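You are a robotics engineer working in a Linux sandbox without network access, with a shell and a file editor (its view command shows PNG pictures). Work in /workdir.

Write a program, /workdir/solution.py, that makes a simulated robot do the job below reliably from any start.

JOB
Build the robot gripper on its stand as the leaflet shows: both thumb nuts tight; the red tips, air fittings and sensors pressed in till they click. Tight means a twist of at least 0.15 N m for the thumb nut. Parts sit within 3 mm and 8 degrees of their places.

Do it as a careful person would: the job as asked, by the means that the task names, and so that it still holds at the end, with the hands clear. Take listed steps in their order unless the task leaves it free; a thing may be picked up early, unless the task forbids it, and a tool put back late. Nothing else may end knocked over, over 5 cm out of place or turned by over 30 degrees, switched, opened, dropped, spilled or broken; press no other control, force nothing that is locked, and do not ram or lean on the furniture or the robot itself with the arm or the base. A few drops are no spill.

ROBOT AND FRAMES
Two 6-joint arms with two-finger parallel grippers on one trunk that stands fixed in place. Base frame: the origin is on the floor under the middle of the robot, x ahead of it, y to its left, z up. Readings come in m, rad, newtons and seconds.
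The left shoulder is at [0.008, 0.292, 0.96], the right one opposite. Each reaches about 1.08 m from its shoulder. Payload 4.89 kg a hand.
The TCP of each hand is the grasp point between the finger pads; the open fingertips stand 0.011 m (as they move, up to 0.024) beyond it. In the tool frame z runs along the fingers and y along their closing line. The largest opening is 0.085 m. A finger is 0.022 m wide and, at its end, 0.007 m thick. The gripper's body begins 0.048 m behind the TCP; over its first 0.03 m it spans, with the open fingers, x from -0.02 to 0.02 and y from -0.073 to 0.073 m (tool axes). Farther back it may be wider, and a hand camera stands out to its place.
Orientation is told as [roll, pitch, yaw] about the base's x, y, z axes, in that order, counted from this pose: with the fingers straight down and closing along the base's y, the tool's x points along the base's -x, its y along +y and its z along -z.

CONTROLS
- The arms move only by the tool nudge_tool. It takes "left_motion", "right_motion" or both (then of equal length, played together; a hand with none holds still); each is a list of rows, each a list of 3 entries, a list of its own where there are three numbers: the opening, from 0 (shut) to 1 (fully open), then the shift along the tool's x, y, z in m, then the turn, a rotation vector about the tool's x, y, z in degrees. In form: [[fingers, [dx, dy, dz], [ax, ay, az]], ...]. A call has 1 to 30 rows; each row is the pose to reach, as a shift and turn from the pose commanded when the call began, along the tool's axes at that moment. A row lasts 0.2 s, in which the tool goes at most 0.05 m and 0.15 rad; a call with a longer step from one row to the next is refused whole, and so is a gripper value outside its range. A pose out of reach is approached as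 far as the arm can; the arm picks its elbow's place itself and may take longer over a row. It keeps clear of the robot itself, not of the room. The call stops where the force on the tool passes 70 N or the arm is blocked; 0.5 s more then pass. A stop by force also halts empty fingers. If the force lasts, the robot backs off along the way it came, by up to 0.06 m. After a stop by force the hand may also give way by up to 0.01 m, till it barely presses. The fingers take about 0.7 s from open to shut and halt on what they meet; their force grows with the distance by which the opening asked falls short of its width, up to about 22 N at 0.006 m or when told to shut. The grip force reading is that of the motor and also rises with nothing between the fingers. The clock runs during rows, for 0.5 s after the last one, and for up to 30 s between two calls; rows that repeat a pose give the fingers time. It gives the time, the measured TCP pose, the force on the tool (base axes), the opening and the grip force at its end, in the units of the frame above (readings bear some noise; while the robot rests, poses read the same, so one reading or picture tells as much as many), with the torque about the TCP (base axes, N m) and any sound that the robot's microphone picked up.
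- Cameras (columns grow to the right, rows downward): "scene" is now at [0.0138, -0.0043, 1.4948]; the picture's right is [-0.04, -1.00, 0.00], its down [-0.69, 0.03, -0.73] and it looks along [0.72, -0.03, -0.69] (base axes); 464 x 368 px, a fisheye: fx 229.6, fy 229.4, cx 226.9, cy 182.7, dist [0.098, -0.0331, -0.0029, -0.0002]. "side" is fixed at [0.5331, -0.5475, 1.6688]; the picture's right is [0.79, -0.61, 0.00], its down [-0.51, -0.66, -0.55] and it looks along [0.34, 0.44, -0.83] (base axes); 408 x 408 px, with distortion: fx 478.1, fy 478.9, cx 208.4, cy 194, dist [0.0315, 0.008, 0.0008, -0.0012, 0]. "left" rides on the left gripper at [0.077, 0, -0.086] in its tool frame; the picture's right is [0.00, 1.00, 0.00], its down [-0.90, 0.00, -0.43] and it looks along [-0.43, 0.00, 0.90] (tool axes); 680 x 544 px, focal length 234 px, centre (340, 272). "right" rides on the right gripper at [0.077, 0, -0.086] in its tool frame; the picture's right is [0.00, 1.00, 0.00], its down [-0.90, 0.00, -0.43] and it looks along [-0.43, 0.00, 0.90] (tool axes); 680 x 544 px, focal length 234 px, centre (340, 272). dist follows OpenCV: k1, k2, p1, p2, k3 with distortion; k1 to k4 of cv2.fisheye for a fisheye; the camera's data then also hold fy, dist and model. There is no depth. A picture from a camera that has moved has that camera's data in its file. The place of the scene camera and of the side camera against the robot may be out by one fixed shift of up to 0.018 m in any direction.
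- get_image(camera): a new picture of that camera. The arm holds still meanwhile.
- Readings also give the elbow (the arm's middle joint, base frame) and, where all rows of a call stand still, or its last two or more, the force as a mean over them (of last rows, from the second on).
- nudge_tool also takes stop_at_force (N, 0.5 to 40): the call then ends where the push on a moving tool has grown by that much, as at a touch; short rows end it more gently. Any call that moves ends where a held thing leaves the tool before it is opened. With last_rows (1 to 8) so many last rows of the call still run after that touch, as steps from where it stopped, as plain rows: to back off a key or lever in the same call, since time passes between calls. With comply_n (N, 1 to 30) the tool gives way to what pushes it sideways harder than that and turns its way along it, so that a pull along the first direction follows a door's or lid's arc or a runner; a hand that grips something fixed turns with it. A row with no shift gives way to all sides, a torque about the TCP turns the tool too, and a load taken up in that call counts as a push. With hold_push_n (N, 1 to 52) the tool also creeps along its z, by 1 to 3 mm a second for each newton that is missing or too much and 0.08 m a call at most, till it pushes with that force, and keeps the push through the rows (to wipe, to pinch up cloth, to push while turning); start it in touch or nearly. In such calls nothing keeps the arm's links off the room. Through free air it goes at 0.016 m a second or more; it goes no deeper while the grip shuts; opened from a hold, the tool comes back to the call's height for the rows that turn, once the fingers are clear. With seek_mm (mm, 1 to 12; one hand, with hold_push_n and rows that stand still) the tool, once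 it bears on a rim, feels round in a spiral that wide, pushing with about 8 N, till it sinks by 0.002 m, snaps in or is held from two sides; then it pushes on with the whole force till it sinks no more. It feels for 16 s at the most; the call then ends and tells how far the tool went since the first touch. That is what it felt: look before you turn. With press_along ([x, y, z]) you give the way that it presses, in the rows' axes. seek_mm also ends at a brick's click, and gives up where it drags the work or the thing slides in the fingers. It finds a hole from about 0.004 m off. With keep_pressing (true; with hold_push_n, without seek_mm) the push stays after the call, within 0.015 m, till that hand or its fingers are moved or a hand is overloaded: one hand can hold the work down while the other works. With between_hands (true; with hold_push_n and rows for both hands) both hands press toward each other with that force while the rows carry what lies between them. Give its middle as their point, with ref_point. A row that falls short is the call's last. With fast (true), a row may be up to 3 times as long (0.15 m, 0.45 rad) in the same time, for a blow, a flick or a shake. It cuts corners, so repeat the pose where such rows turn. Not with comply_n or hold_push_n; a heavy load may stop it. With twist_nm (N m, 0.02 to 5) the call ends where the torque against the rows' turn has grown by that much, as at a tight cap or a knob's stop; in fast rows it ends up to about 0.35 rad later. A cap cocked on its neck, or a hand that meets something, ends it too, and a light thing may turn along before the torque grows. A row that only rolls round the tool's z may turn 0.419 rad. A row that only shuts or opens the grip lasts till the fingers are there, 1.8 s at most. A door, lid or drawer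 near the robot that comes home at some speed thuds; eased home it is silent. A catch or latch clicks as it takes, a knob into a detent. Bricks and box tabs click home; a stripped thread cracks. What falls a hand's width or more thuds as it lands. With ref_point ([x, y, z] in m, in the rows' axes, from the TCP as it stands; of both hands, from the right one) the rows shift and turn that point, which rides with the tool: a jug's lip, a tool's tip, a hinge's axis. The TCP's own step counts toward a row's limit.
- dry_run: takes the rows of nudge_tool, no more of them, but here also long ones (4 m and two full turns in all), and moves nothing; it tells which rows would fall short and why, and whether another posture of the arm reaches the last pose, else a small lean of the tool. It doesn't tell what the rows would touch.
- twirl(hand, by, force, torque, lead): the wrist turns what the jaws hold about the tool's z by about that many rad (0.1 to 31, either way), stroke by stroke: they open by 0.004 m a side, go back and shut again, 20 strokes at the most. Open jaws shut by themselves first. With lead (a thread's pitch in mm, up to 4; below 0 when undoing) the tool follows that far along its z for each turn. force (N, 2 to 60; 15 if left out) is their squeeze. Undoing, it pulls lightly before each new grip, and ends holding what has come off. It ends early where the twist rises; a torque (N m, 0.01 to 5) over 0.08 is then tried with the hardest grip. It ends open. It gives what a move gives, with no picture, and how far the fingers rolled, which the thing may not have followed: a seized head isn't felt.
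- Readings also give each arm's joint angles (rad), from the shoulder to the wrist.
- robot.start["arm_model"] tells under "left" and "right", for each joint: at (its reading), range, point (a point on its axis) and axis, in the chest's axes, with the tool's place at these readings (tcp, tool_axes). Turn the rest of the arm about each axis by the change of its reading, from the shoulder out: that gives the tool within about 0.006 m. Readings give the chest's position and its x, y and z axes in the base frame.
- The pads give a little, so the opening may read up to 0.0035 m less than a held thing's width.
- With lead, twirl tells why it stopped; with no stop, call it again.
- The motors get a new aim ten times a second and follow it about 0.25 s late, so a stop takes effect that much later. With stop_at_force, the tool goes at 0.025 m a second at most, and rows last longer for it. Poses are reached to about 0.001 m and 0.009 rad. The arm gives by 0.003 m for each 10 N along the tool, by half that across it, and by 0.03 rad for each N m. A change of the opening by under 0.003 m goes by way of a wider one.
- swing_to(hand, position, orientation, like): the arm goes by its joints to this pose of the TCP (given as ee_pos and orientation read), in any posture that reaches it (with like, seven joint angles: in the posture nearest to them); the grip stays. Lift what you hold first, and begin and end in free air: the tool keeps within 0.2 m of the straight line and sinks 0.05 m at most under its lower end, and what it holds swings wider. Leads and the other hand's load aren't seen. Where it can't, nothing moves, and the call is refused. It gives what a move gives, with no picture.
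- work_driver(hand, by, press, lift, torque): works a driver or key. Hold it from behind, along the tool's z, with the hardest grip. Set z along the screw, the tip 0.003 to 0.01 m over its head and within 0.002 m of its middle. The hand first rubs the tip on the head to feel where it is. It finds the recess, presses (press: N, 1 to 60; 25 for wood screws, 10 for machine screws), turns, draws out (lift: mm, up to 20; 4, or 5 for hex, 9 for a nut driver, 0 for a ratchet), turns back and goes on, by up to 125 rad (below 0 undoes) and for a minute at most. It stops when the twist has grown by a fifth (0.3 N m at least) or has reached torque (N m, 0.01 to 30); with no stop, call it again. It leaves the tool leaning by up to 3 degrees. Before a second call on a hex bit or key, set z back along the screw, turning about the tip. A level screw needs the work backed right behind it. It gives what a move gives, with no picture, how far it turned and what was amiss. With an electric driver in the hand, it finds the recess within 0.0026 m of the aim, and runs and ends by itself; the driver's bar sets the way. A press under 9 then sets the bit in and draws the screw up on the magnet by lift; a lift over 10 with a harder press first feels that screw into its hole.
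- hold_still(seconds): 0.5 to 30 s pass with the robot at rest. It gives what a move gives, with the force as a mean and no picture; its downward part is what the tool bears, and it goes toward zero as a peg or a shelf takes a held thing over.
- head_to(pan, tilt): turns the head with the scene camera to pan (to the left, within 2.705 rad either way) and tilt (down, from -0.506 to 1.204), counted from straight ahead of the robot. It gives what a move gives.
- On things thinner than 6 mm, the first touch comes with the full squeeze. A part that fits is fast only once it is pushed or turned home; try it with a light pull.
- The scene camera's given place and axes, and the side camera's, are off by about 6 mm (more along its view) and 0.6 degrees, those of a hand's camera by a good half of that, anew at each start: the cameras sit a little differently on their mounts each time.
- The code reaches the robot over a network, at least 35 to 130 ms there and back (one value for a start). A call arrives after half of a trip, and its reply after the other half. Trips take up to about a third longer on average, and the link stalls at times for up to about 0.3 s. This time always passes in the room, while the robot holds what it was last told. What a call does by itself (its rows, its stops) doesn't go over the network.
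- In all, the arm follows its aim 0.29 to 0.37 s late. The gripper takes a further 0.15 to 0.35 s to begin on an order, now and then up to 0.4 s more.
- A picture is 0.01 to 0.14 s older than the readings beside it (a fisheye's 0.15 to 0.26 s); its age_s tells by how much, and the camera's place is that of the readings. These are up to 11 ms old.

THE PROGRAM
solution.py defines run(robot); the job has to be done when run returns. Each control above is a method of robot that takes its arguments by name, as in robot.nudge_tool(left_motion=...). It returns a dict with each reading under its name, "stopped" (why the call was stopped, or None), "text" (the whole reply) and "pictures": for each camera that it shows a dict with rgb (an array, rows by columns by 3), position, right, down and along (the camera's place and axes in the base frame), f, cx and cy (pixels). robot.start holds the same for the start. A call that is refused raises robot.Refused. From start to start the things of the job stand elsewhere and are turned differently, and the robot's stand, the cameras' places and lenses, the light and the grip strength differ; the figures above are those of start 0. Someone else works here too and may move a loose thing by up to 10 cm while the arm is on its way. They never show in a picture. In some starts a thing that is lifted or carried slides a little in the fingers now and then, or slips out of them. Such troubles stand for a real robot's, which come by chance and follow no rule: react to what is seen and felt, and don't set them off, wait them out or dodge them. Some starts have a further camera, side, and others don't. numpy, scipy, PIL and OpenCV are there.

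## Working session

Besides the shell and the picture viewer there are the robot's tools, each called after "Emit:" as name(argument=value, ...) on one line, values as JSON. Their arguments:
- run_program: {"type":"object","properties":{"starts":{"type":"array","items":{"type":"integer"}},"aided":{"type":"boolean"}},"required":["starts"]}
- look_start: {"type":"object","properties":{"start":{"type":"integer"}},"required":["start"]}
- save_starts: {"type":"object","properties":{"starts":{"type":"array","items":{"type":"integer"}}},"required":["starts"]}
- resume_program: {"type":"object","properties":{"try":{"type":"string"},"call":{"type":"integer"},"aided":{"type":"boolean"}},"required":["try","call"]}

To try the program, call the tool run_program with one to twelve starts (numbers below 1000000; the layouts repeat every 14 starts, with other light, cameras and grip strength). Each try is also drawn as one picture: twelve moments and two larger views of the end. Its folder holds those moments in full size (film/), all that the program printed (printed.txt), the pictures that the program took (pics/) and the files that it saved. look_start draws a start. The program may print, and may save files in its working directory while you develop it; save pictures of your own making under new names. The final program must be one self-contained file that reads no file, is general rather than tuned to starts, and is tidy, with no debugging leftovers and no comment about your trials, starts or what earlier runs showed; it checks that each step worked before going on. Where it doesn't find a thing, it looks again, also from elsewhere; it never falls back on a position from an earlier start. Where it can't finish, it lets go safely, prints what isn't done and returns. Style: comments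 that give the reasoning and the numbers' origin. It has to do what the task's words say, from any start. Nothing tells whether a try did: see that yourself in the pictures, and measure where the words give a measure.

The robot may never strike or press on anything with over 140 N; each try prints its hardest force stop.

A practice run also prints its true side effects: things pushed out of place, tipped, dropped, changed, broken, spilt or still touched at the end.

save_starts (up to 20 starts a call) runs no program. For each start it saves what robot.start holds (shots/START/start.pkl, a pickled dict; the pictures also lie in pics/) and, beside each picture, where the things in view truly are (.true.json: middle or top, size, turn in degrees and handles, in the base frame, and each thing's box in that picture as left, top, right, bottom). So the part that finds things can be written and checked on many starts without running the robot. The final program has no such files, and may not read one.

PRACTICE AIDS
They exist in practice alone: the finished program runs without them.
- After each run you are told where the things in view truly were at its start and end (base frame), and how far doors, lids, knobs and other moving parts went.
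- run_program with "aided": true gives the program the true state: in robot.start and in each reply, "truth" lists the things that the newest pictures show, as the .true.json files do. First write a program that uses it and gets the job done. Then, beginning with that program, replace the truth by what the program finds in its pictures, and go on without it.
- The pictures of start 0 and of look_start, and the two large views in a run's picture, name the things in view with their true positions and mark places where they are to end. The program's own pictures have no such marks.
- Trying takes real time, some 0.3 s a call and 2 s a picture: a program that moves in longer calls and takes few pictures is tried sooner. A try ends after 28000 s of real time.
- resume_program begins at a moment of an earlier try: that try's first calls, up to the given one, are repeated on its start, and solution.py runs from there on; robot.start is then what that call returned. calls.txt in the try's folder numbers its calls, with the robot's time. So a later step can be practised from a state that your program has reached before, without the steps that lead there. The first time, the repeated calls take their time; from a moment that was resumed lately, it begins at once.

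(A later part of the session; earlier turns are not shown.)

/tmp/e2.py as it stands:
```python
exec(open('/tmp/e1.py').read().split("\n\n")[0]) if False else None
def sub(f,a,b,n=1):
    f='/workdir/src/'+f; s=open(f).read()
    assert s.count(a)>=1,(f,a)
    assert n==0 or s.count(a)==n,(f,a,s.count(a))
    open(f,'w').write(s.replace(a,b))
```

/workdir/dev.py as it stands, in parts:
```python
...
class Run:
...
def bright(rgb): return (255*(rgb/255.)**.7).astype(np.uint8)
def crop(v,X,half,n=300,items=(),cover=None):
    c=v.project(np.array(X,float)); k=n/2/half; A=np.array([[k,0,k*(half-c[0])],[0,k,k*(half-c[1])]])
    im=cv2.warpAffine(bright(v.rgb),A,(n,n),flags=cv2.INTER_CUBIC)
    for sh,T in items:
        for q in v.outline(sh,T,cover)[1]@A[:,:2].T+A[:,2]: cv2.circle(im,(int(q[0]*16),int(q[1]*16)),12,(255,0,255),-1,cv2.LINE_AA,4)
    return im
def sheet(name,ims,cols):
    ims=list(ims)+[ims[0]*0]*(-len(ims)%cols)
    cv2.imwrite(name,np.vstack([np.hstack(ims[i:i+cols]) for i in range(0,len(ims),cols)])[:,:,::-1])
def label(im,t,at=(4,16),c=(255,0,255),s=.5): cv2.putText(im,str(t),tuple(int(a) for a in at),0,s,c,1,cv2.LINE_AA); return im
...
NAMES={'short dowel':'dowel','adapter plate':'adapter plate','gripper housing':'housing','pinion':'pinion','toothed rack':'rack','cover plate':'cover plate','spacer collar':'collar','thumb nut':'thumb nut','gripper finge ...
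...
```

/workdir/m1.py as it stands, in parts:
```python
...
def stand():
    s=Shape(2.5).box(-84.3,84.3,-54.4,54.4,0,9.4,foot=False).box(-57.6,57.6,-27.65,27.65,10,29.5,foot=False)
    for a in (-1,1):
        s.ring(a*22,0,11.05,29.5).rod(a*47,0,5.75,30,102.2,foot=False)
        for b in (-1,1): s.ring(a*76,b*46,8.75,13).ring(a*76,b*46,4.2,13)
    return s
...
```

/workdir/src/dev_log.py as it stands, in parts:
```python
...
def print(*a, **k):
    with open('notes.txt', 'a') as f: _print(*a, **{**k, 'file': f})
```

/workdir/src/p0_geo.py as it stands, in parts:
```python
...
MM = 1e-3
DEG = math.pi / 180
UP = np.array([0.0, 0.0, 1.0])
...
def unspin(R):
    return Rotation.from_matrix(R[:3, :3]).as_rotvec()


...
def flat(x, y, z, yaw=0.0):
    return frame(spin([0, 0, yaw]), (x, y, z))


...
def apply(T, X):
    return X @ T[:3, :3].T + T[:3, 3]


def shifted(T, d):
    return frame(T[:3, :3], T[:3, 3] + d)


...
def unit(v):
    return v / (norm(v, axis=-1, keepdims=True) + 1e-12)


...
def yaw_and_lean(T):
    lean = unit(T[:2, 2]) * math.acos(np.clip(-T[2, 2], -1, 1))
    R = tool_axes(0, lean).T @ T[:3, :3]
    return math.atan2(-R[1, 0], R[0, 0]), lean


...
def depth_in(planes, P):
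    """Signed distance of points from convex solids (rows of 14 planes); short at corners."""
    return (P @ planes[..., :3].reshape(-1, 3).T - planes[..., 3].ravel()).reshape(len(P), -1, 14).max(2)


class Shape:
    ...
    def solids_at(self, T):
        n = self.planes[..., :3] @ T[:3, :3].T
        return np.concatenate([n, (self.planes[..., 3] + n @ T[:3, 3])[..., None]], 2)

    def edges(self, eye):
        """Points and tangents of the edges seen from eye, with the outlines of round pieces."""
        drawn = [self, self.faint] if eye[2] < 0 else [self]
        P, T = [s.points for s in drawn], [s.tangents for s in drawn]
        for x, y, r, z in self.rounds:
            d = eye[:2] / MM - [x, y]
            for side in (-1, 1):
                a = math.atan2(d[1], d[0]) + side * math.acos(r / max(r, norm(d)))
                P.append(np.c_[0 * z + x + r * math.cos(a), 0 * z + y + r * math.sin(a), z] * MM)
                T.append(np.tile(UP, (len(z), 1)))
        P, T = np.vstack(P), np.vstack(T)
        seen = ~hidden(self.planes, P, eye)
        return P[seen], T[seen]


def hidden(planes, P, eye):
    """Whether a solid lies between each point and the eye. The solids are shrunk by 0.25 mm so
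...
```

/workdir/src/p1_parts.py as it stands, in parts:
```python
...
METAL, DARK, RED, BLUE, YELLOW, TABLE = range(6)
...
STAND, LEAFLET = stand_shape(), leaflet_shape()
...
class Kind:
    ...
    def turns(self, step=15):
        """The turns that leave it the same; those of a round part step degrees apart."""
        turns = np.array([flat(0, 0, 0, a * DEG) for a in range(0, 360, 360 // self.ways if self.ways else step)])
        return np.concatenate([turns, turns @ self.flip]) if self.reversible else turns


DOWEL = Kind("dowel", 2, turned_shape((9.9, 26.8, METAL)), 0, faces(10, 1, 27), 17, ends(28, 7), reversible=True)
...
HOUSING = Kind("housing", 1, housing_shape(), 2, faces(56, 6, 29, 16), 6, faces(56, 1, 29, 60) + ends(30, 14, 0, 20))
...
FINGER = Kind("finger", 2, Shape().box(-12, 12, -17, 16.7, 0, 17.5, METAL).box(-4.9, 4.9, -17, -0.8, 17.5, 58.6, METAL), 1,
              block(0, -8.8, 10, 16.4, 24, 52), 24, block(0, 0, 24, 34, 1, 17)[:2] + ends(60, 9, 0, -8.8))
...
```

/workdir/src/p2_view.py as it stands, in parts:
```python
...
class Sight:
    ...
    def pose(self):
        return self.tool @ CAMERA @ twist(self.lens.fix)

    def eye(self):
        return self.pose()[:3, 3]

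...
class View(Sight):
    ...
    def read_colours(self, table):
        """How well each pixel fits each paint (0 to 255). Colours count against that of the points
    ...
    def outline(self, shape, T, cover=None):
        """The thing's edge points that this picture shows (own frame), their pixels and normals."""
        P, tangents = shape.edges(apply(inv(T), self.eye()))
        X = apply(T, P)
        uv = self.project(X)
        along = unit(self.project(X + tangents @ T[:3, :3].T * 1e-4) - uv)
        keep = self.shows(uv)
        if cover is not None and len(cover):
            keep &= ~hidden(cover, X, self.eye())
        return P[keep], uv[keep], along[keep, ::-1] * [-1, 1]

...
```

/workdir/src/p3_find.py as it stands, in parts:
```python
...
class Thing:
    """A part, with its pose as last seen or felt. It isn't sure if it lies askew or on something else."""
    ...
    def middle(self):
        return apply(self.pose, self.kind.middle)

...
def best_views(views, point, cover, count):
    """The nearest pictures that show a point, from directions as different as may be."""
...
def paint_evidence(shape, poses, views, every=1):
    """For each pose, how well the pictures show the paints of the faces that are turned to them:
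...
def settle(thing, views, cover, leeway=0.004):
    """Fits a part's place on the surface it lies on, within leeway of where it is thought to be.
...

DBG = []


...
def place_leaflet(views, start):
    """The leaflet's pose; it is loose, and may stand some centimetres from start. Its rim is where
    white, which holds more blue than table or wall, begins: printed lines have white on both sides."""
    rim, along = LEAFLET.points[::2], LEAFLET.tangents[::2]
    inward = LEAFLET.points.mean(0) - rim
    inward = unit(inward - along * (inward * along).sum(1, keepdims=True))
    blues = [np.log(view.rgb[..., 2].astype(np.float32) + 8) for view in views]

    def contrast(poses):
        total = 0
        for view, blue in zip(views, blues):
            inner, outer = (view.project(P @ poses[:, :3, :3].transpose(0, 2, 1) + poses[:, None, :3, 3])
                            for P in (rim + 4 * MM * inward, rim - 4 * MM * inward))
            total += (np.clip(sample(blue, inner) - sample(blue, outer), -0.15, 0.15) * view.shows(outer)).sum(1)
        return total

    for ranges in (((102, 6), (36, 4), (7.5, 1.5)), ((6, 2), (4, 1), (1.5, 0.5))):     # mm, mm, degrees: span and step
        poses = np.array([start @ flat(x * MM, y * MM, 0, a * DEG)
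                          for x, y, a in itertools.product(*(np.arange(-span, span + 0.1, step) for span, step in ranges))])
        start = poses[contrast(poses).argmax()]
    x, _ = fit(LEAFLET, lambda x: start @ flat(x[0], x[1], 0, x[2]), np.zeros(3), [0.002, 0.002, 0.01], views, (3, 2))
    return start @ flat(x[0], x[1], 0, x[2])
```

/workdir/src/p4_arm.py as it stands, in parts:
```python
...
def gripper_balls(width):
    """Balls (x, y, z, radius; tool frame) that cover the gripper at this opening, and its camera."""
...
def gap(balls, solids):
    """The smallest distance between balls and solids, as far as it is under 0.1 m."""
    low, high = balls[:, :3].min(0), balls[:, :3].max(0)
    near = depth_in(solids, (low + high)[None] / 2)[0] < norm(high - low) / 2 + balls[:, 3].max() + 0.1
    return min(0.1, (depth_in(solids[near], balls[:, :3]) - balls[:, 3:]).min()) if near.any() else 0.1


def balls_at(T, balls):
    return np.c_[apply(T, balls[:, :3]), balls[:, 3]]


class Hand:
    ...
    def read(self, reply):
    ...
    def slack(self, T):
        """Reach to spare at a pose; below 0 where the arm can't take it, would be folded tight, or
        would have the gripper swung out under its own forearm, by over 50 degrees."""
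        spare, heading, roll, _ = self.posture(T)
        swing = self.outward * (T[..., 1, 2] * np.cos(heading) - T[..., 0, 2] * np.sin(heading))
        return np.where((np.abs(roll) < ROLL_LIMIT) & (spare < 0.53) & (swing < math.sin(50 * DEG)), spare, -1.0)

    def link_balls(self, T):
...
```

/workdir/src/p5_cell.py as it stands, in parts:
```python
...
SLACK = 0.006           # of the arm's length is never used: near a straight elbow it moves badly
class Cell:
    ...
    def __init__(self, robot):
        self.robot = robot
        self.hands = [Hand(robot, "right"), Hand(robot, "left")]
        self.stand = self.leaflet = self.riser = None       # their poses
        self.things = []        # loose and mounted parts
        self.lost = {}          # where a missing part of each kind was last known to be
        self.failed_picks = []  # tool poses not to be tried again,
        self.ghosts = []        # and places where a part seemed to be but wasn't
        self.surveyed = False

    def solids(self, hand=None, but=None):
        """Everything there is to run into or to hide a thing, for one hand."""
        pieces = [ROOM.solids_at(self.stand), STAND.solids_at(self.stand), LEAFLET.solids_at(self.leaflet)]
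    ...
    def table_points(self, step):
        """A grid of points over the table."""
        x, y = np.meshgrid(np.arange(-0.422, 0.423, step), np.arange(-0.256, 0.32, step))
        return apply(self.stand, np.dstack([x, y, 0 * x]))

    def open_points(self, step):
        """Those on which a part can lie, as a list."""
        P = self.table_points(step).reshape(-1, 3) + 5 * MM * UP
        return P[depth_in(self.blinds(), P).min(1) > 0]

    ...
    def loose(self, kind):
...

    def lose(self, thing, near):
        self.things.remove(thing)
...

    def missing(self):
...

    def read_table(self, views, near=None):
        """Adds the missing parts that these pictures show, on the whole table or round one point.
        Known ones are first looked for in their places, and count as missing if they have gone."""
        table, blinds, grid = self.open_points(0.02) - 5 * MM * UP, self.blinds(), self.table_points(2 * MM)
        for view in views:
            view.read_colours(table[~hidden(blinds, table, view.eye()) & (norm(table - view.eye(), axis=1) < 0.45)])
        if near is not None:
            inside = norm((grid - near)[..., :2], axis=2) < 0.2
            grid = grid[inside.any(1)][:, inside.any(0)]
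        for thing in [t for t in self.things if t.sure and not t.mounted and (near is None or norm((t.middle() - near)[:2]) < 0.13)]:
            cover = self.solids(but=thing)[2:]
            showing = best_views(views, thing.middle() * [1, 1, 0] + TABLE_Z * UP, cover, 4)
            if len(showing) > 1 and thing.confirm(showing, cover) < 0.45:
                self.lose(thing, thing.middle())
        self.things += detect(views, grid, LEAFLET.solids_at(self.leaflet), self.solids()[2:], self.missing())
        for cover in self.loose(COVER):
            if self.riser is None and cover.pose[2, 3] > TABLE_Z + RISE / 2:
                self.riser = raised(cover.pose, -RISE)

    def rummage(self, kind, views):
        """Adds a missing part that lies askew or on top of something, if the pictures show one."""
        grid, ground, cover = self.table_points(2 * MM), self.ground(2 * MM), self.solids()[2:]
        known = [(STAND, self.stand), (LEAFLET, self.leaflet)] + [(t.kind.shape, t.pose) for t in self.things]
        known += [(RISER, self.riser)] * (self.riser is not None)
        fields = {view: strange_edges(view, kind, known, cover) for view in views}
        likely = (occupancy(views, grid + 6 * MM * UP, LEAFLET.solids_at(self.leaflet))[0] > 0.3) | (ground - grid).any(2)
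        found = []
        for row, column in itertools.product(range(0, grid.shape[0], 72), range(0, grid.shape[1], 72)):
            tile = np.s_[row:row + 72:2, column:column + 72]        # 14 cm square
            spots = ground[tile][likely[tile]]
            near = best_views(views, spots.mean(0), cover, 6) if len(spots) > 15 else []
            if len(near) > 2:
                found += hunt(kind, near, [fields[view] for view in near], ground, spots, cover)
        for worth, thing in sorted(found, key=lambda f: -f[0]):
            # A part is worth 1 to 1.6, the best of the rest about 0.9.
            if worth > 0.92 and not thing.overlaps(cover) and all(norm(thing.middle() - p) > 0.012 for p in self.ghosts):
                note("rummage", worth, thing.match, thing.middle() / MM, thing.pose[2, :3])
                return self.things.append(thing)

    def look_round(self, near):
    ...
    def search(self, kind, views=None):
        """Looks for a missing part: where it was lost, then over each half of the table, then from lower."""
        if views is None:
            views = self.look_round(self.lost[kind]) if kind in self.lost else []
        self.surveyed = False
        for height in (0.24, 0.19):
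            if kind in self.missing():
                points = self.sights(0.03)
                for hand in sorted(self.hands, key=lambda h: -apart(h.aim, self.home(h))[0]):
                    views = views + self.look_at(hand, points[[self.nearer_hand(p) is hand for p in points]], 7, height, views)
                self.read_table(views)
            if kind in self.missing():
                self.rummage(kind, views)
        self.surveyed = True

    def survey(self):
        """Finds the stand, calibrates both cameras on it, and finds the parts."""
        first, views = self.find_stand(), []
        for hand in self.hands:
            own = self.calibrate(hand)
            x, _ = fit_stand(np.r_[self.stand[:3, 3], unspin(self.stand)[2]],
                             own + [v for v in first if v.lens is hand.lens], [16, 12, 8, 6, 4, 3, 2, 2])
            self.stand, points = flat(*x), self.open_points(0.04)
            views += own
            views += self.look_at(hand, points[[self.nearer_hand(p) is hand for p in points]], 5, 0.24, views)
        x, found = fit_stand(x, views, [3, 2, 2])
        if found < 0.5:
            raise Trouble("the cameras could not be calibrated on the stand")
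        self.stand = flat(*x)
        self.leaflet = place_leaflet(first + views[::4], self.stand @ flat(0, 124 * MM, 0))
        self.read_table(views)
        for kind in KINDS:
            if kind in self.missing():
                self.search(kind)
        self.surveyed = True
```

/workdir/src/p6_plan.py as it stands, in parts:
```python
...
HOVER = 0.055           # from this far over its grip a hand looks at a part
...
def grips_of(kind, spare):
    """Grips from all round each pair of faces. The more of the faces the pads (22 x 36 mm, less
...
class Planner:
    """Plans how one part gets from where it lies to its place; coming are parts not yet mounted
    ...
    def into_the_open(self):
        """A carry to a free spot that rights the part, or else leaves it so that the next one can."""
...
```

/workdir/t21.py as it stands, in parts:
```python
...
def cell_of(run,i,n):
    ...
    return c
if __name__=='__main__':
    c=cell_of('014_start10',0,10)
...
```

View /tmp/a.png

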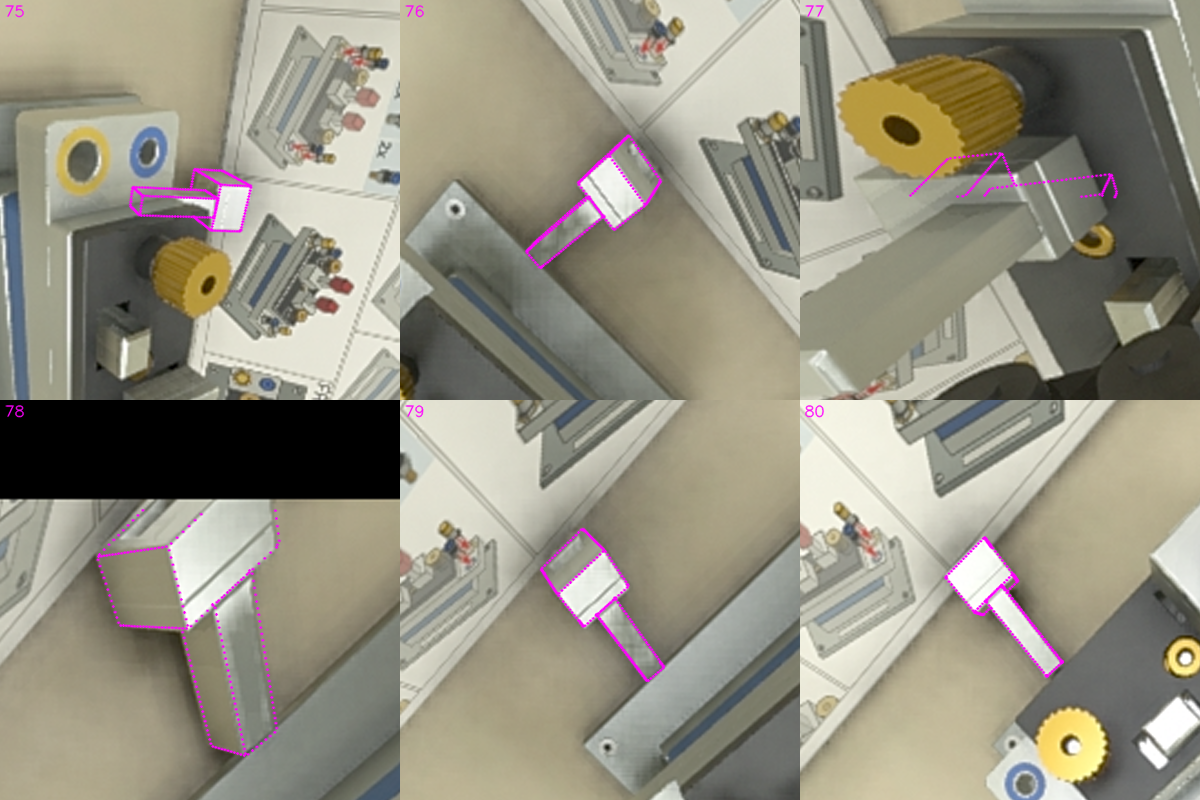

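```bash
cd /workdir && cat > t55.py <<'E'
from t21 import *
c=cell_of('021_start31',1416,3)
t=[t for t in c.loose(FINGER) if abs(t.pose[2,2])<.9][0]
P=Planner(c,t,awkward=True); rows=[]
for h in c.hands:
  S=P.solids[h]
  for g in grips_of(FINGER,True):
    T=t.pose@g.pose
    if -T[2,2]<math.cos(70*DEG) or apply(t.pose,g.corners)[:,2].min()<.741: continue
    if gap(balls_at(g.pose,gripper_balls(g.width+1.5*MM)),FINGER.shape.planes)<0: continue
    sl=float(h.slack(T))
    if sl<-.03: continue
    room=gap(balls_at(T,gripper_balls(g.width+5*MM)),S[1:]); 
    rows.append((min(sl-SLACK,room-MM),h.side,g.family,round(g.cost,2),round(sl*1e3),round(room*1e3,1),round(gap(h.link_balls(T),S)*1e3),round(math.acos(-T[2,2])/DEG),round(float(h.slack(shifted(T,-HOVER*T[:3,2])))*1e3)))
for r in sorted(rows,key=lambda r:-r[0])[:14]: print(r[1],np.round(r[2],2),r[3:])
t0=time.time(); k=P.into_the_open(); print(k,time.time()-t0, sum(p is not None for p in P.picks.values()),len(P.picks))
E
python3 t55.py
```

```text
left [ 2.    1.57 -7.5 ] (np.float64(4.27), 80, np.float64(9.6), 97, 61, 88)
left [ 2.    1.57 -7.5 ] (np.float64(4.27), 81, np.float64(9.5), 98, 61, 89)
left [2.   1.83 7.5 ] (np.float64(5.02), 26, np.float64(8.7), 100, 56, 17)
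left [2.   1.83 7.5 ] (np.float64(4.39), 26, np.float64(8.5), 100, 56, 17)
left [2.   1.83 4.  ] (np.float64(4.44), 23, np.float64(8.5), 98, 56, 14)
left [2.   1.83 7.5 ] (np.float64(4.28), 26, np.float64(8.4), 100, 56, 18)
left [2.   1.83 4.  ] (np.float64(4.2), 23, np.float64(8.2), 98, 56, 14)
left [2.   1.83 4.  ] (np.float64(4.14), 23, np.float64(8.0), 98, 56, 14)
left [2.   1.83 4.  ] (np.float64(4.13), 23, np.float64(7.7), 98, 56, 15)
left [2.   1.83 7.5 ] (np.float64(4.27), 26, np.float64(7.7), 100, 56, 18)
left [2.   1.83 4.  ] (np.float64(4.13), 23, np.float64(7.5), 97, 56, 15)
left [2.   1.83 7.5 ] (np.float64(4.26), 27, np.float64(7.0), 100, 56, 18)
left [ 2.    1.57 -4.  ] (np.float64(4.14), 83, np.float64(6.5), 96, 61, 92)
left [ 2.    1.57 -4.  ] (np.float64(4.14), 84, np.float64(6.3), 97, 61, 92)
None 39.30952429771423 0 2876
```

```bash
cd /workdir && cat > t55.py <<'E'
from t21 import *
c=cell_of('021_start31',1416,3)
t=[t for t in c.loose(FINGER) if abs(t.pose[2,2])<.9][0]
P=Planner(c,t,awkward=True); rows=[]
names=['wall']+['stand']*len(STAND.planes)+['leaf']+[x.kind.name for x in c.things if x is not t for _ in x.kind.shape.planes]+['x']*9
for h in c.hands:
  S=P.solids[h]
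  for g in grips_of(FINGER,True):
    T=t.pose@g.pose
    if -T[2,2]<math.cos(75*DEG): continue
    B=balls_at(T,gripper_balls(g.width+5*MM))
    if B[:,2].min()<.7405: continue
    if gap(balls_at(g.pose,gripper_balls(g.width+1.5*MM)),FINGER.shape.planes)<0: continue
    sl=float(h.slack(T))
    if sl<-.03: continue
    D=depth_in(S[1:],B[:,:3])-B[:,3:]; room=D.min(); i,j=np.unravel_index(D.argmin(),D.shape)
    y,l=yaw_and_lean(T)
    rows.append((min(sl-SLACK,room-MM),h.side,g.family,round(g.cost,2),round(sl*1e3),round(float(room*1e3),1),names[j],(gripper_balls(g.width+5*MM)[i]*1e3).round().tolist(),(l/DEG).round().tolist(),round(y/DEG)))
seen=set()
for r in sorted(rows,key=lambda r:-r[0]):
    if r[2][:2] not in seen and len(seen)<14: seen.add(r[2][:2]); print(r[1],np.round(r[2],2),*r[3:])
E
python3 t55.py
```

```text
left [ 5.    1.83 -7.5 ] 1.02 23 0.8 thumb nut [82.0, -8.0, -98.0, 29.0] [8.0, -1.0] -4
left [ 1.    1.83 -4.  ] 1.44 57 -3.9 thumb nut [82.0, -8.0, -98.0, 29.0] [8.0, -1.0] -4
left [6.   1.05 7.5 ] 0.97 80 -4.3 housing [20.0, 56.0, -45.0, 0.0] [9.0, -62.0] 72
left [1.   2.09 7.5 ] 0.55 -1 -2.7 thumb nut [82.0, -8.0, -98.0, 29.0] [-7.0, 1.0] -4
left [6.   0.79 7.5 ] 0.97 103 -7.7 housing [20.0, 69.0, -45.0, 0.0] [14.0, -47.0] 76
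left [6.   0.52 7.5 ] 0.65 116 -7.8 housing [20.0, 69.0, -45.0, 0.0] [18.0, -32.0] 79
left [ 6.    0.26 -7.5   1.  ] 1.16 120 -8.3 housing [10.0, -74.0, -54.0, 0.0] [21.0, -17.0] -98
left [ 1.    1.57 -4.  ] 1.0 119 -8.3 cover plate [82.0, -8.0, -98.0, 29.0] [23.0, -2.0] -4
left [6.   0.05 7.5 ] 1.23 114 -11.2 thumb nut [0.0, 0.0, -112.0, 44.0] [23.0, -5.0] 85
left [ 6.   -0.05 -7.5   1.  ] 1.23 111 -11.2 thumb nut [0.0, 0.0, -112.0, 44.0] [23.0, 1.0] -94
left [6. 0. 0. 1.] 0.9 113 -11.3 thumb nut [0.0, 0.0, -112.0, 44.0] [23.0, -2.0] -94
left [ 6.   -0.26 -7.5 ] 0.8 96 -16.5 finger [0.0, 0.0, -112.0, 44.0] [24.0, 14.0] 89
left [5.   1.57 4.  ] 0.73 98 -18.1 rack [82.0, -8.0, -98.0, 29.0] [23.0, -2.0] -4
left [5.   1.31 0.  ] 0.57 141 -20.5 housing [82.0, 8.0, -98.0, 29.0] [38.0, -3.0] -4
```

```bash
cd /workdir && cat > t56.py <<'E'
from t21 import *
r=Run('021_start34'); print(sorted(r.log['states']),len(r))
for n in sorted(r.log['truth']):
    for x in r.log['truth'][n]:
        if 'housing' in x['name'] and n%8==0: print(n,x['centre'],x['yaw'],x['tilt'],(apply(inv(r.stand),np.array(x['centre']))*1e3).round())
X=np.array([.964,.107,.758])
V=best_views([r[n] for n in range(38,len(r))],X,STAND.solids_at(r.stand),6)
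sheet('/tmp/a.png',[label(crop(v,X,150,400),v.n) for v in V],3)
E
python3 t56.py; grep -E "state|TROUBLE|DROP" runs/021_start34/notes.txt
```

```text
[-1, 0, 1, 2, 3, 99, 1112, 1121, 1130, 1206] 107
0 [0.921, 0.264, 0.758] -98.0 0 [-254.   66.   18.]
8 [0.921, 0.264, 0.758] -98.0 0 [-254.   66.   18.]
16 [0.921, 0.264, 0.758] -98.0 0 [-254.   66.   18.]
24 [0.921, 0.264, 0.758] -98.0 0 [-254.   66.   18.]
32 [0.921, 0.264, 0.758] -98.0 0 [-254.   66.   18.]
40 [0.964, 0.107, 0.758] 90.0 0 [-97. 109.  18.]
48 [0.964, 0.107, 0.758] 90.0 0 [-97. 109.  18.]
56 [0.964, 0.107, 0.758] 90.0 0 [-97. 109.  18.]
64 [0.964, 0.107, 0.758] 90.0 0 [-97. 109.  18.]
72 [0.964, 0.107, 0.758] 90.0 0 [-97. 109.  18.]
80 [0.964, 0.107, 0.758] 90.0 0 [-97. 109.  18.]
88 [0.964, 0.107, 0.758] 90.0 0 [-97. 109.  18.]
96 [0.964, 0.107, 0.758] 90.0 0 [-97. 109.  18.]
104 [0.964, 0.107, 0.758] 90.0 0 [-97. 109.  18.]
[112] TROUBLE the fingers met something on the way to the housing [922.1 263.7 773.6]
[112] recover state 1112 view 34
[121] recovered state 1121 view 38 cpu 103.0
[129] DROP housing [-82.95  24.26 127.76]
[130] TROUBLE the housing was dropped [867.3  51.2 894.7]
[130] recover state 1130 view 39
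[206] recovered state 1206 view 73 cpu 368.34
```

View /tmp/a.png

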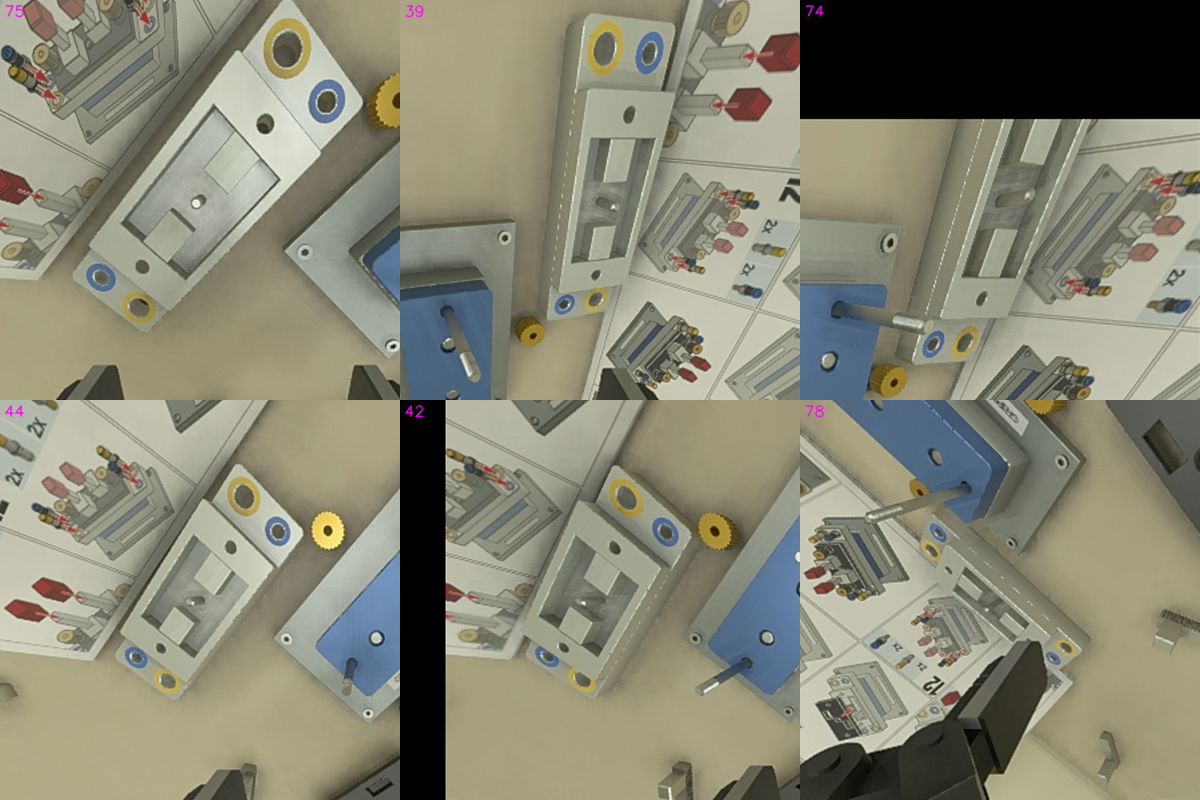

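```bash
cd /workdir && cat > t56.py <<'E'
from t21 import *
r=Run('021_start34'); L=r.log['leaflet']
def show(T): A=inv(r.stand)@T; print((A[:3,3]*1e3).round(),(unspin(A)[2]/DEG).round(1))
show(L)
for a,b in ((0,14),(34,38),(39,45),(45,59),(73,79)):
    t=time.time(); T=place_leaflet([r[n] for n in range(a,b)],L); print(a,b,round(time.time()-t,1),end=' '); show(T)
ims=[]
for n in (36,39,42,44):
    v=r[n]; im=bright(v.rgb).copy()
    for q in v.outline(LEAFLET,L)[1]: cv2.circle(im,(int(q[0]),int(q[1])),1,(255,0,255),-1)
    ims.append(label(im,n))
sheet('/tmp/a.png',ims,2)
E
python3 t56.py
```

```text
[ -0. 124.   0.] -0.0
0 14 3.9 [ -0. 124.   0.] 0.0
34 38 1.4 [ -0. 123.   0.] 0.1
39 45 1.4 [ -0. 148.   0.] -1.6
45 59 3.0 [  1. 147.   0.] -1.4
73 79 1.6 [  0. 148.   0.] -1.4
```

View /tmp/a.png

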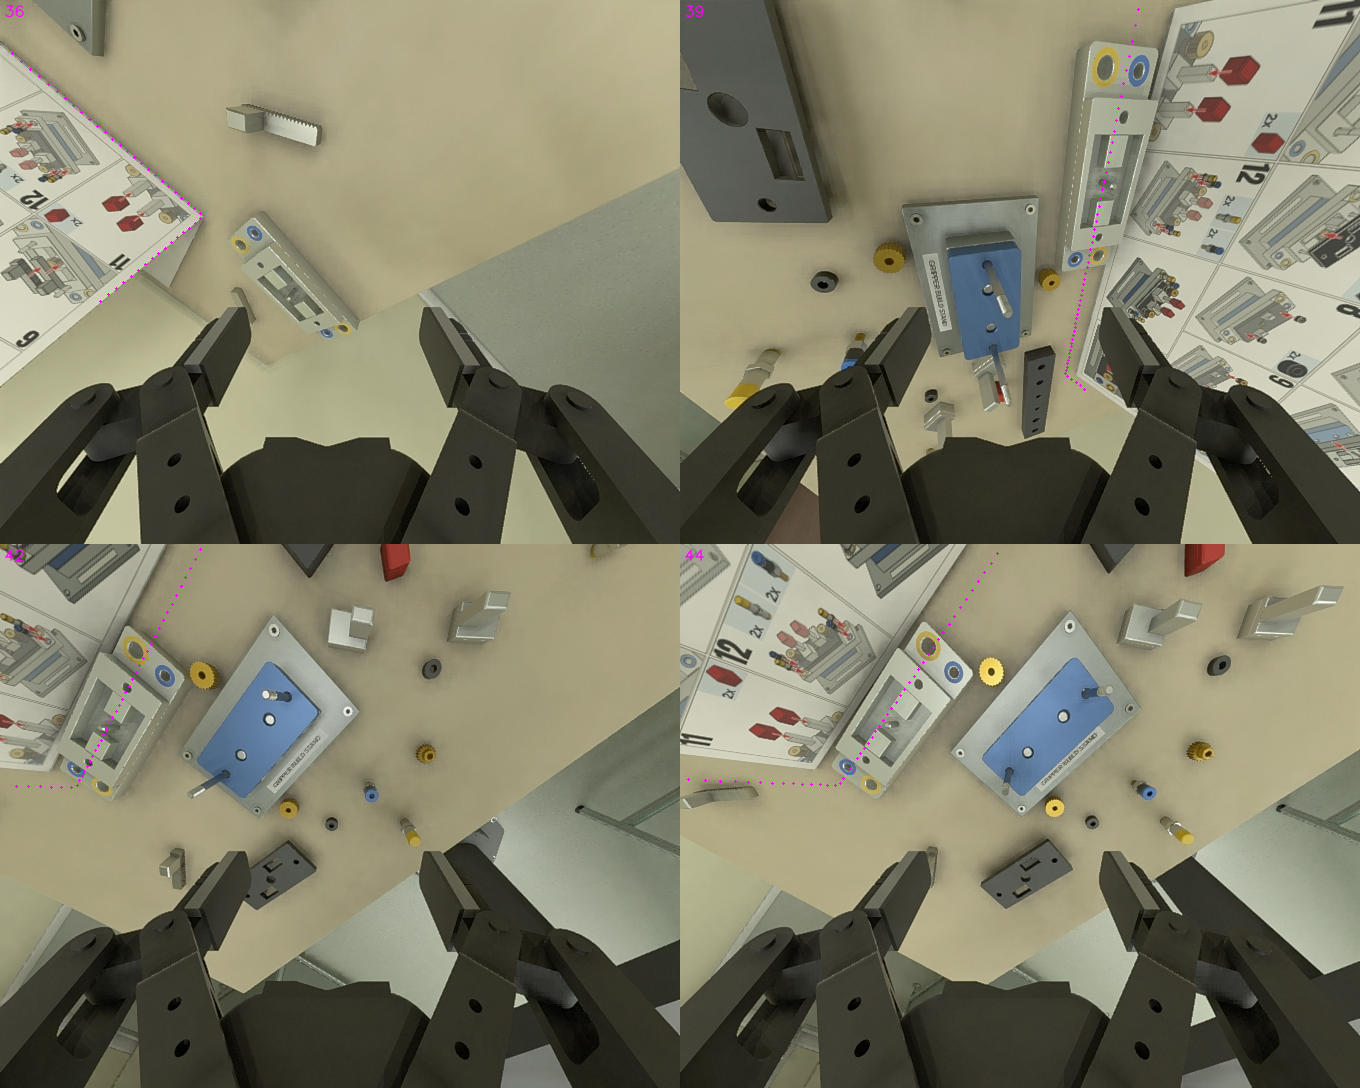

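```bash
cd /workdir && cat > /tmp/p.py <<'E'
exec(open('/tmp/e2.py').read())
sub('p3_find.py','''        start = poses[contrast(poses).argmax()]
''','''        scores = contrast(poses)
        if scores.max() > 1.2 * contrast(start[None])[0] + 3:       # 3 is what 30 cm of rim give in one picture
            start = poses[scores.argmax()]
''')
sub('p5_cell.py','''        table, blinds, grid = self.open_points(0.02) - 5 * MM * UP, self.blinds(), self.table_points(2 * MM)
''','''        self.leaflet = place_leaflet(views[::len(views) // 8 | 1], self.leaflet)       # a falling part can shove it
        table, blinds, grid = self.open_points(0.02) - 5 * MM * UP, self.blinds(), self.table_points(2 * MM)
''')
sub('p5_cell.py','''        self.leaflet = place_leaflet(first + views[::4], self.stand @ flat(0, 124 * MM, 0))
''','')
sub('p5_cell.py','''    def rummage(self, kind, views):
        """Adds a missing part that lies askew or on top of something, if the pictures show one."""''','''    def rummage(self, kind, views, least):
        """Adds a missing part that lies askew or on top of something, or stands out too little, if
        the pictures show one that is worth least. A part is worth 1 to 1.6, the best of the rest about 0.9."""''')
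sub('p5_cell.py','''            # A part is worth 1 to 1.6, the best of the rest about 0.9.
            if worth > 0.92 and not''','''            if worth > least and not''')
sub('p5_cell.py','''                return self.things.append(thing)
''','''                if all(norm(thing.middle() - T[:3, 3]) > 0.04 for T in self.failed_picks):
                    bed_down(thing, best_views(views, thing.middle(), cover, 4), cover, self.stand[2, 3])
                return self.things.append(thing)
''')
sub('p5_cell.py','''        self.surveyed = False
        for height in (0.24, 0.19):''','''        self.surveyed = False
        if views and kind in self.missing():
            self.rummage(kind, views, 1.08)
        for height in (0.24, 0.19):''')
sub('p5_cell.py','''                self.rummage(kind, views)
''','''                self.rummage(kind, views, 0.92)
''')
sub('p3_find.py','''DBG = []
''','''def bed_down(thing, views, cover, table):
    """If a part's pose is about one of its rests on the bare table, it is taken to be just that."""
    for rest, turn in itertools.product(thing.kind.rests, thing.kind.turns(3)):
        T = thing.pose @ turn
        R = Rotation.align_vectors([UP], [T[:3, :3] @ rest[2, :3]])[0].as_matrix()
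        pose = shifted(thing.kind.lying(R @ T[:3, :3]), np.r_[thing.middle()[:2], table])
        if R[2, 2] > math.cos(5 * DEG) and abs(apply(pose, thing.kind.middle)[2] - thing.middle()[2]) < 3 * MM:
            lying = settle(Thing(thing.kind, pose), views, cover)
            if lying.match > max(0.4, thing.match - 0.08):
                thing.pose, thing.sure = lying.pose, True
            return


DBG = []
''')
E
python3 /tmp/p.py; cat > t57.py <<'E'
# replay: look_round views -> read_table, rummage
from t21 import *
import dev; dev.note=print
def replay(run,state,lay,kind,a,b,near=None):
    r=Run(run); c=cell_of(run,state,lay); V=[r[i] for i in range(a,b)]
    T=r.log['truth'][b-1]
    tr=[x for x in T if NAMES.get(x['name'],'')==kind.name.split()[-1] or x['name']==kind.name]
    print(run,kind.name,[(x['centre'],x['yaw'],x['tilt']) for x in tr])
    near=np.array(near); th=min(c.loose(kind),key=lambda t:norm(t.middle()-near)); c.lose(th,near)
    t=time.time(); c.read_table(V,near); print('  table',kind not in c.missing(),round(time.time()-t),(apply(inv(c.stand),c.leaflet[:3,3])*1e3).round())
    if kind in c.missing(): t=time.time(); c.rummage(kind,V,.8); print('  rum',round(time.time()-t))
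    t=c.things[-1]; print('  ',t.kind.name,t.sure,t.middle(),t.pose[2,:3],t.pose[:3,2],t.match,flush=True)
if __name__=='__main__':
    replay('021_start34',1130,6,HOUSING,39,45,(.867,.051,.89))
E
python3 t57.py; grep -nE "state|relook|hold" runs/021_start39/notes.txt | head -14 | cut -c1-100; grep -nE "state|relook|hold" runs/021_start32/notes.txt | head -14 | cut -c1-100
```

```text
021_start34 housing [([0.964, 0.107, 0.758], 90.0, 0)]
  table True 14 [  0. 149.   0.]
   housing True [0.964 0.107 0.753] [0. 0. 1.] [0. 0. 1.] 0.6871524343848113
8:[62] recover state 1062 view 25
12:[108] recovered state 1108 view 45 cpu 364.41
16:[119] hold 46 0.63 [ 0.34 -0.08  0.28] -0.0 9.3
19:[168] relook [('dowel', array([719.,  -9., 742.]), array([0.95, 0.31, 0.02]), 0.47)]
23:[179] hold 68 0.49 [-0.17 -0.01  0.25] -0.0 9.5
26:[228] relook [('dowel', array([720.,  -7., 743.]), array([ 0.93,  0.36, -0.01]), 0.46)]
30:[240] hold 90 0.78 [-0.19  0.41  0.93] -0.0 27.9
33:[287] relook [('dowel', array([718.,  -9., 743.]), array([ 0.94,  0.33, -0.04]), 0.43)]
37:[296] hold 112 0.56 [ 0.34 -0.06  0.52] -0.0 9.7
40:[346] relook [('dowel', array([719.,  -9., 743.]), array([-1.  , -0.04,  0.01]), 0.48)]
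44:[359] hold 134 0.42 [-0.03  0.05  0.34] -0.0 27.8
47:[410] relook [('dowel', array([720.,  -6., 743.]), array([0.94, 0.34, 0.04]), 0.48)]
51:[420] hold 156 0.54 [0.15 0.16 0.35] -0.0 9.5
53:[436] relook [('dowel', array([720.,  -8., 745.]), array([0.97, 0.26, 0.  ]), 0.54)]
6:[64] hold 25 0.59 [ 0.03 -0.23  0.42] -0.0 10.1
17:[81] recover state 1081 view 28
21:[126] recovered state 1126 view 48 cpu 318.0
26:[135] recover state 1135 view 49
29:[181] recovered state 1181 view 69 cpu 525.34
33:[190] hold 70 0.61 [-0.08  0.3   0.64] -0.0 27.9
36:[234] relook [('dowel', array([ 779., -190.,  744.]), array([ 0.99,  0.17, -0.03]), 0.54)]
40:[244] hold 90 0.63 [-0.05 -0.27 -0.29] -0.0 9.4
42:[288] relook [('dowel', array([ 779., -188.,  745.]), array([0.97, 0.26, 0.  ]), 0.56)]
46:[301] hold 110 0.51 [ 0.03 -0.32  0.53] -0.0 9.5
51:[314] hold 112 0.65 [ 0.08 -0.09 -0.38] -0.0 9.5
62:[332] recover state 1332 view 115
64:[345] recovered state 1345 view 121 cpu 770.21
68:[355] hold 122 0.76 [-0.11 -0.22  0.25] 0.06 55.8
```

```bash
cd /workdir && cat > t58.py <<'E'
from t57 import *
if sys.argv[1]=='a':
    for a in (47,69,91,113): replay('021_start39',1108,11,DOWEL,a,a+6,(.719,-.009,.75))
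    replay('021_start39',1062,11,DOWEL,25,31,(.85,-.02,.85))
else:
    replay('021_start32',1181,4,DOWEL,71,75,(.779,-.19,.75))
    replay('021_start32',1081,4,DOWEL,28,34,(.85,.03,.85))
    replay('021_start32',1135,4,DOWEL,49,55,(.85,.03,.85))
E
(python3 t58.py a > /tmp/a.txt 2>&1 & python3 t58.py b > /tmp/b.txt 2>&1; wait); cut -c1-200 /tmp/a.txt /tmp/b.txt
```

```text
021_start39 dowel [([0.719, -0.008, 0.745], -95.0, 90), ([0.808, -0.303, 0.754], 26.0, 0)]
  table False 6 [ -0. 125.   0.]
rummage 1.1405247405405579 0.4791609490938632 [719.206  -8.58  742.376] [0.949 0.315 0.016]
  rum 23
   dowel False [ 0.719 -0.009  0.742] [0.949 0.315 0.016] [ 0.992 -0.121  0.016] 0.4791609490938632
021_start39 dowel [([0.72, -0.008, 0.745], 125.0, 90), ([0.808, -0.303, 0.754], 26.0, 0)]
  table False 5 [  0. 125.   0.]
rummage 1.1084523088357447 0.4766509677012057 [719.786  -7.304 744.325] [0.607 0.795 0.015]
  rum 23
   dowel False [ 0.72  -0.007  0.744] [0.607 0.795 0.015] [0.811 0.584 0.015] 0.4766509677012057
021_start39 dowel [([0.718, -0.008, 0.745], -96.0, 90), ([0.808, -0.303, 0.754], 26.0, 0)]
  table False 5 [  0. 125.   0.]
rummage 1.1251596896889033 0.5242908618211429 [ 980.125 -100.906  749.563] [0.422 0.9   0.108]
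  rum 23
   dowel False [ 0.98  -0.101  0.75 ] [0.422 0.9   0.108] [-0.1    0.989  0.108] 0.5242908618211429
021_start39 dowel [([0.719, -0.008, 0.745], -95.0, 90), ([0.808, -0.303, 0.754], 26.0, 0)]
  table False 5 [  0. 125.   0.]
rummage 1.1008115682361945 0.42988585239653054 [718.715  -8.419 742.802] [ 0.943  0.331 -0.033]
  rum 19
   dowel False [ 0.719 -0.008  0.743] [ 0.943  0.331 -0.033] [ 0.99  -0.135 -0.033] 0.42988585239653054
021_start39 dowel [([0.852, -0.009, 0.775], -139.0, 90), ([0.808, -0.303, 0.754], 26.0, 0)]
  table False 5 [  0. 124.   0.]
rummage 1.3910104107879668 0.6594884904136509 [851.418  -9.014 774.739] [0.922 0.387 0.033]
  rum 17
   dowel False [ 0.851 -0.009  0.775] [0.922 0.387 0.033] [ 0.661 -0.75   0.033] 0.6594884904136509
021_start32 dowel [([0.779, -0.19, 0.745], -95.0, 90), ([0.855, -0.012, 0.768], -36.0, 0)]
  table False 7 [  1. 123.   0.]
rummage 1.2050438710453948 0.5481437361259852 [ 779.323 -189.674  744.063] [ 0.662  0.746 -0.067]
  rum 11
   dowel False [ 0.779 -0.19   0.744] [ 0.662  0.746 -0.067] [-0.995  0.073 -0.067] 0.5481437361259852
021_start32 dowel [([0.866, 0.04, 0.775], 49.0, 90), ([0.855, -0.012, 0.768], -36.0, 0)]
  table False 6 [  2. 122.   0.]
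rummage 1.3177814255864595 0.692237611516667 [866.658  40.096 774.891] [0.875 0.484 0.022]
  rum 23
   dowel False [0.867 0.04  0.775] [0.875 0.484 0.022] [-0.755  0.655  0.022] 0.692237611516667
021_start32 dowel [([0.849, 0.029, 0.775], -122.0, 90), ([0.855, -0.012, 0.768], -36.0, 0)]
  table False 5 [  1. 122.   0.]
rummage 1.421974262849266 0.7120750580804345 [848.93   28.851 774.581] [0.877 0.478 0.055]
  rum 21
   dowel False [0.849 0.029 0.775] [0.877 0.478 0.055] [-0.844  0.534  0.055] 0.7120750580804345
```

```bash
cd /workdir && cat > t59.py <<'E'
from t21 import *
ims=[]
for run,st,lay,a,X in (('021_start39',1108,11,47,(.719,-.008,.745)),('021_start32',1181,4,71,(.779,-.19,.745))):
    r=Run(run); c=cell_of(run,st,lay); V=[r[i] for i in range(a,a+4+2*(lay==11))]; X=np.array(X)
    cover=np.concatenate([STAND.solids_at(c.stand)])
    table=c.open_points(.02)-5*MM*UP
    for v in V: v.read_colours(table[~hidden(c.blinds(),table,v.eye())&(norm(table-v.eye(),axis=1)<.45)])
    V=best_views(V,X,cover,4)
    T=flat(X[0],X[1],.74,0)@DOWEL.rests[1]; T=flat(X[0],X[1],.74,-7*DEG+math.pi*(lay==4)-math.atan2(T[1,2],T[0,2]))@DOWEL.rests[1]
    t=settle(Thing(DOWEL,T),V,cover); print(t.match,t.middle(),t.pose[:3,2],paint_evidence(DOWEL.shape,t.pose[None],V),[round(norm(v.eye()-X),2) for v in V])
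    ims+=[label(crop(v,X,30,300,[(DOWEL.shape,t.pose)]*j),v.n) for j in (0,1) for v in V]
sheet('/tmp/a.png',ims,4)
E
python3 t59.py
```

```text
0.38228708174509574 [ 0.718 -0.01   0.745] [ 0.968 -0.25   0.   ] (array([0.412]), array([46.821])) [np.float64(0.19), np.float64(0.21), np.float64(0.26), np.float64(0.26)]
0.41869637891780526 [ 0.779 -0.191  0.745] [-0.971  0.24   0.   ] (array([0.356]), array([47.321])) [np.float64(0.2), np.float64(0.22), np.float64(0.25), np.float64(0.25)]
```

View /tmp/a.png

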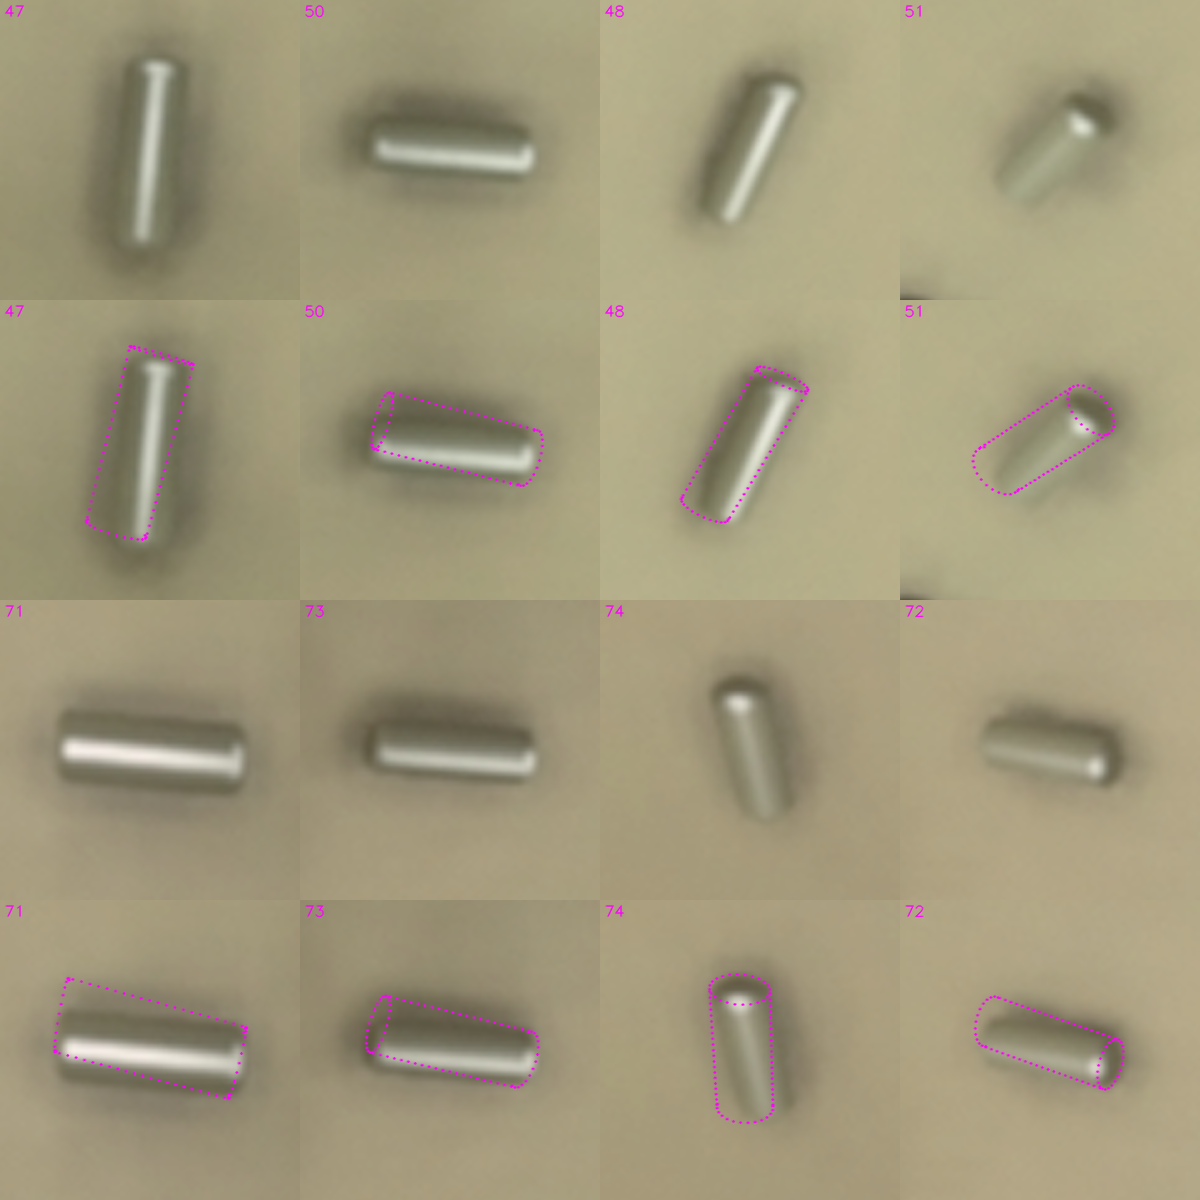

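```bash
cd /workdir && cat > /tmp/p.py <<'E'
exec(open('/tmp/e2.py').read())
sub('p0_geo.py','''    def edges(self, eye):
        """Points and tangents of the edges seen from eye, with the outlines of round pieces."""''','''    def edges(self, eye, up=UP):
        """Points and tangents of the edges seen from eye, with the outlines of round pieces. A plain
        steel rod that lies down mirrors the ceiling in a bright stripe, 33 degrees of it wide."""''')
sub('p0_geo.py','''            for side in (-1, 1):
                a = math.atan2(d[1], d[0]) + side * math.acos(r / max(r, norm(d)))
''','''            angles = [np.arctan2(*d[::-1]) + side * math.acos(r / max(r, norm(d))) for side in (-1, 1)]
            if abs(up[2]) < 0.5 and len(self.planes) == 1 and self.paint[0] == METAL:
                angles += [np.arctan2(*(unit(d) + up[:2])[::-1]) + side * 0.29 for side in (-1, 1)]
            for a in angles:
''')
sub('p2_view.py','''shape.edges(apply(inv(T), self.eye()))''','''shape.edges(apply(inv(T), self.eye()), T[2, :3])''')
E
python3 /tmp/p.py; python3 t59.py
```

```text
0.3999799447480396 [ 0.718 -0.009  0.745] [ 0.971 -0.238  0.   ] (array([0.427]), array([46.829])) [np.float64(0.19), np.float64(0.21), np.float64(0.26), np.float64(0.26)]
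0.626927686736571 [ 0.779 -0.189  0.745] [-0.997  0.078  0.   ] (array([0.405]), array([47.184])) [np.float64(0.2), np.float64(0.22), np.float64(0.25), np.float64(0.25)]
```

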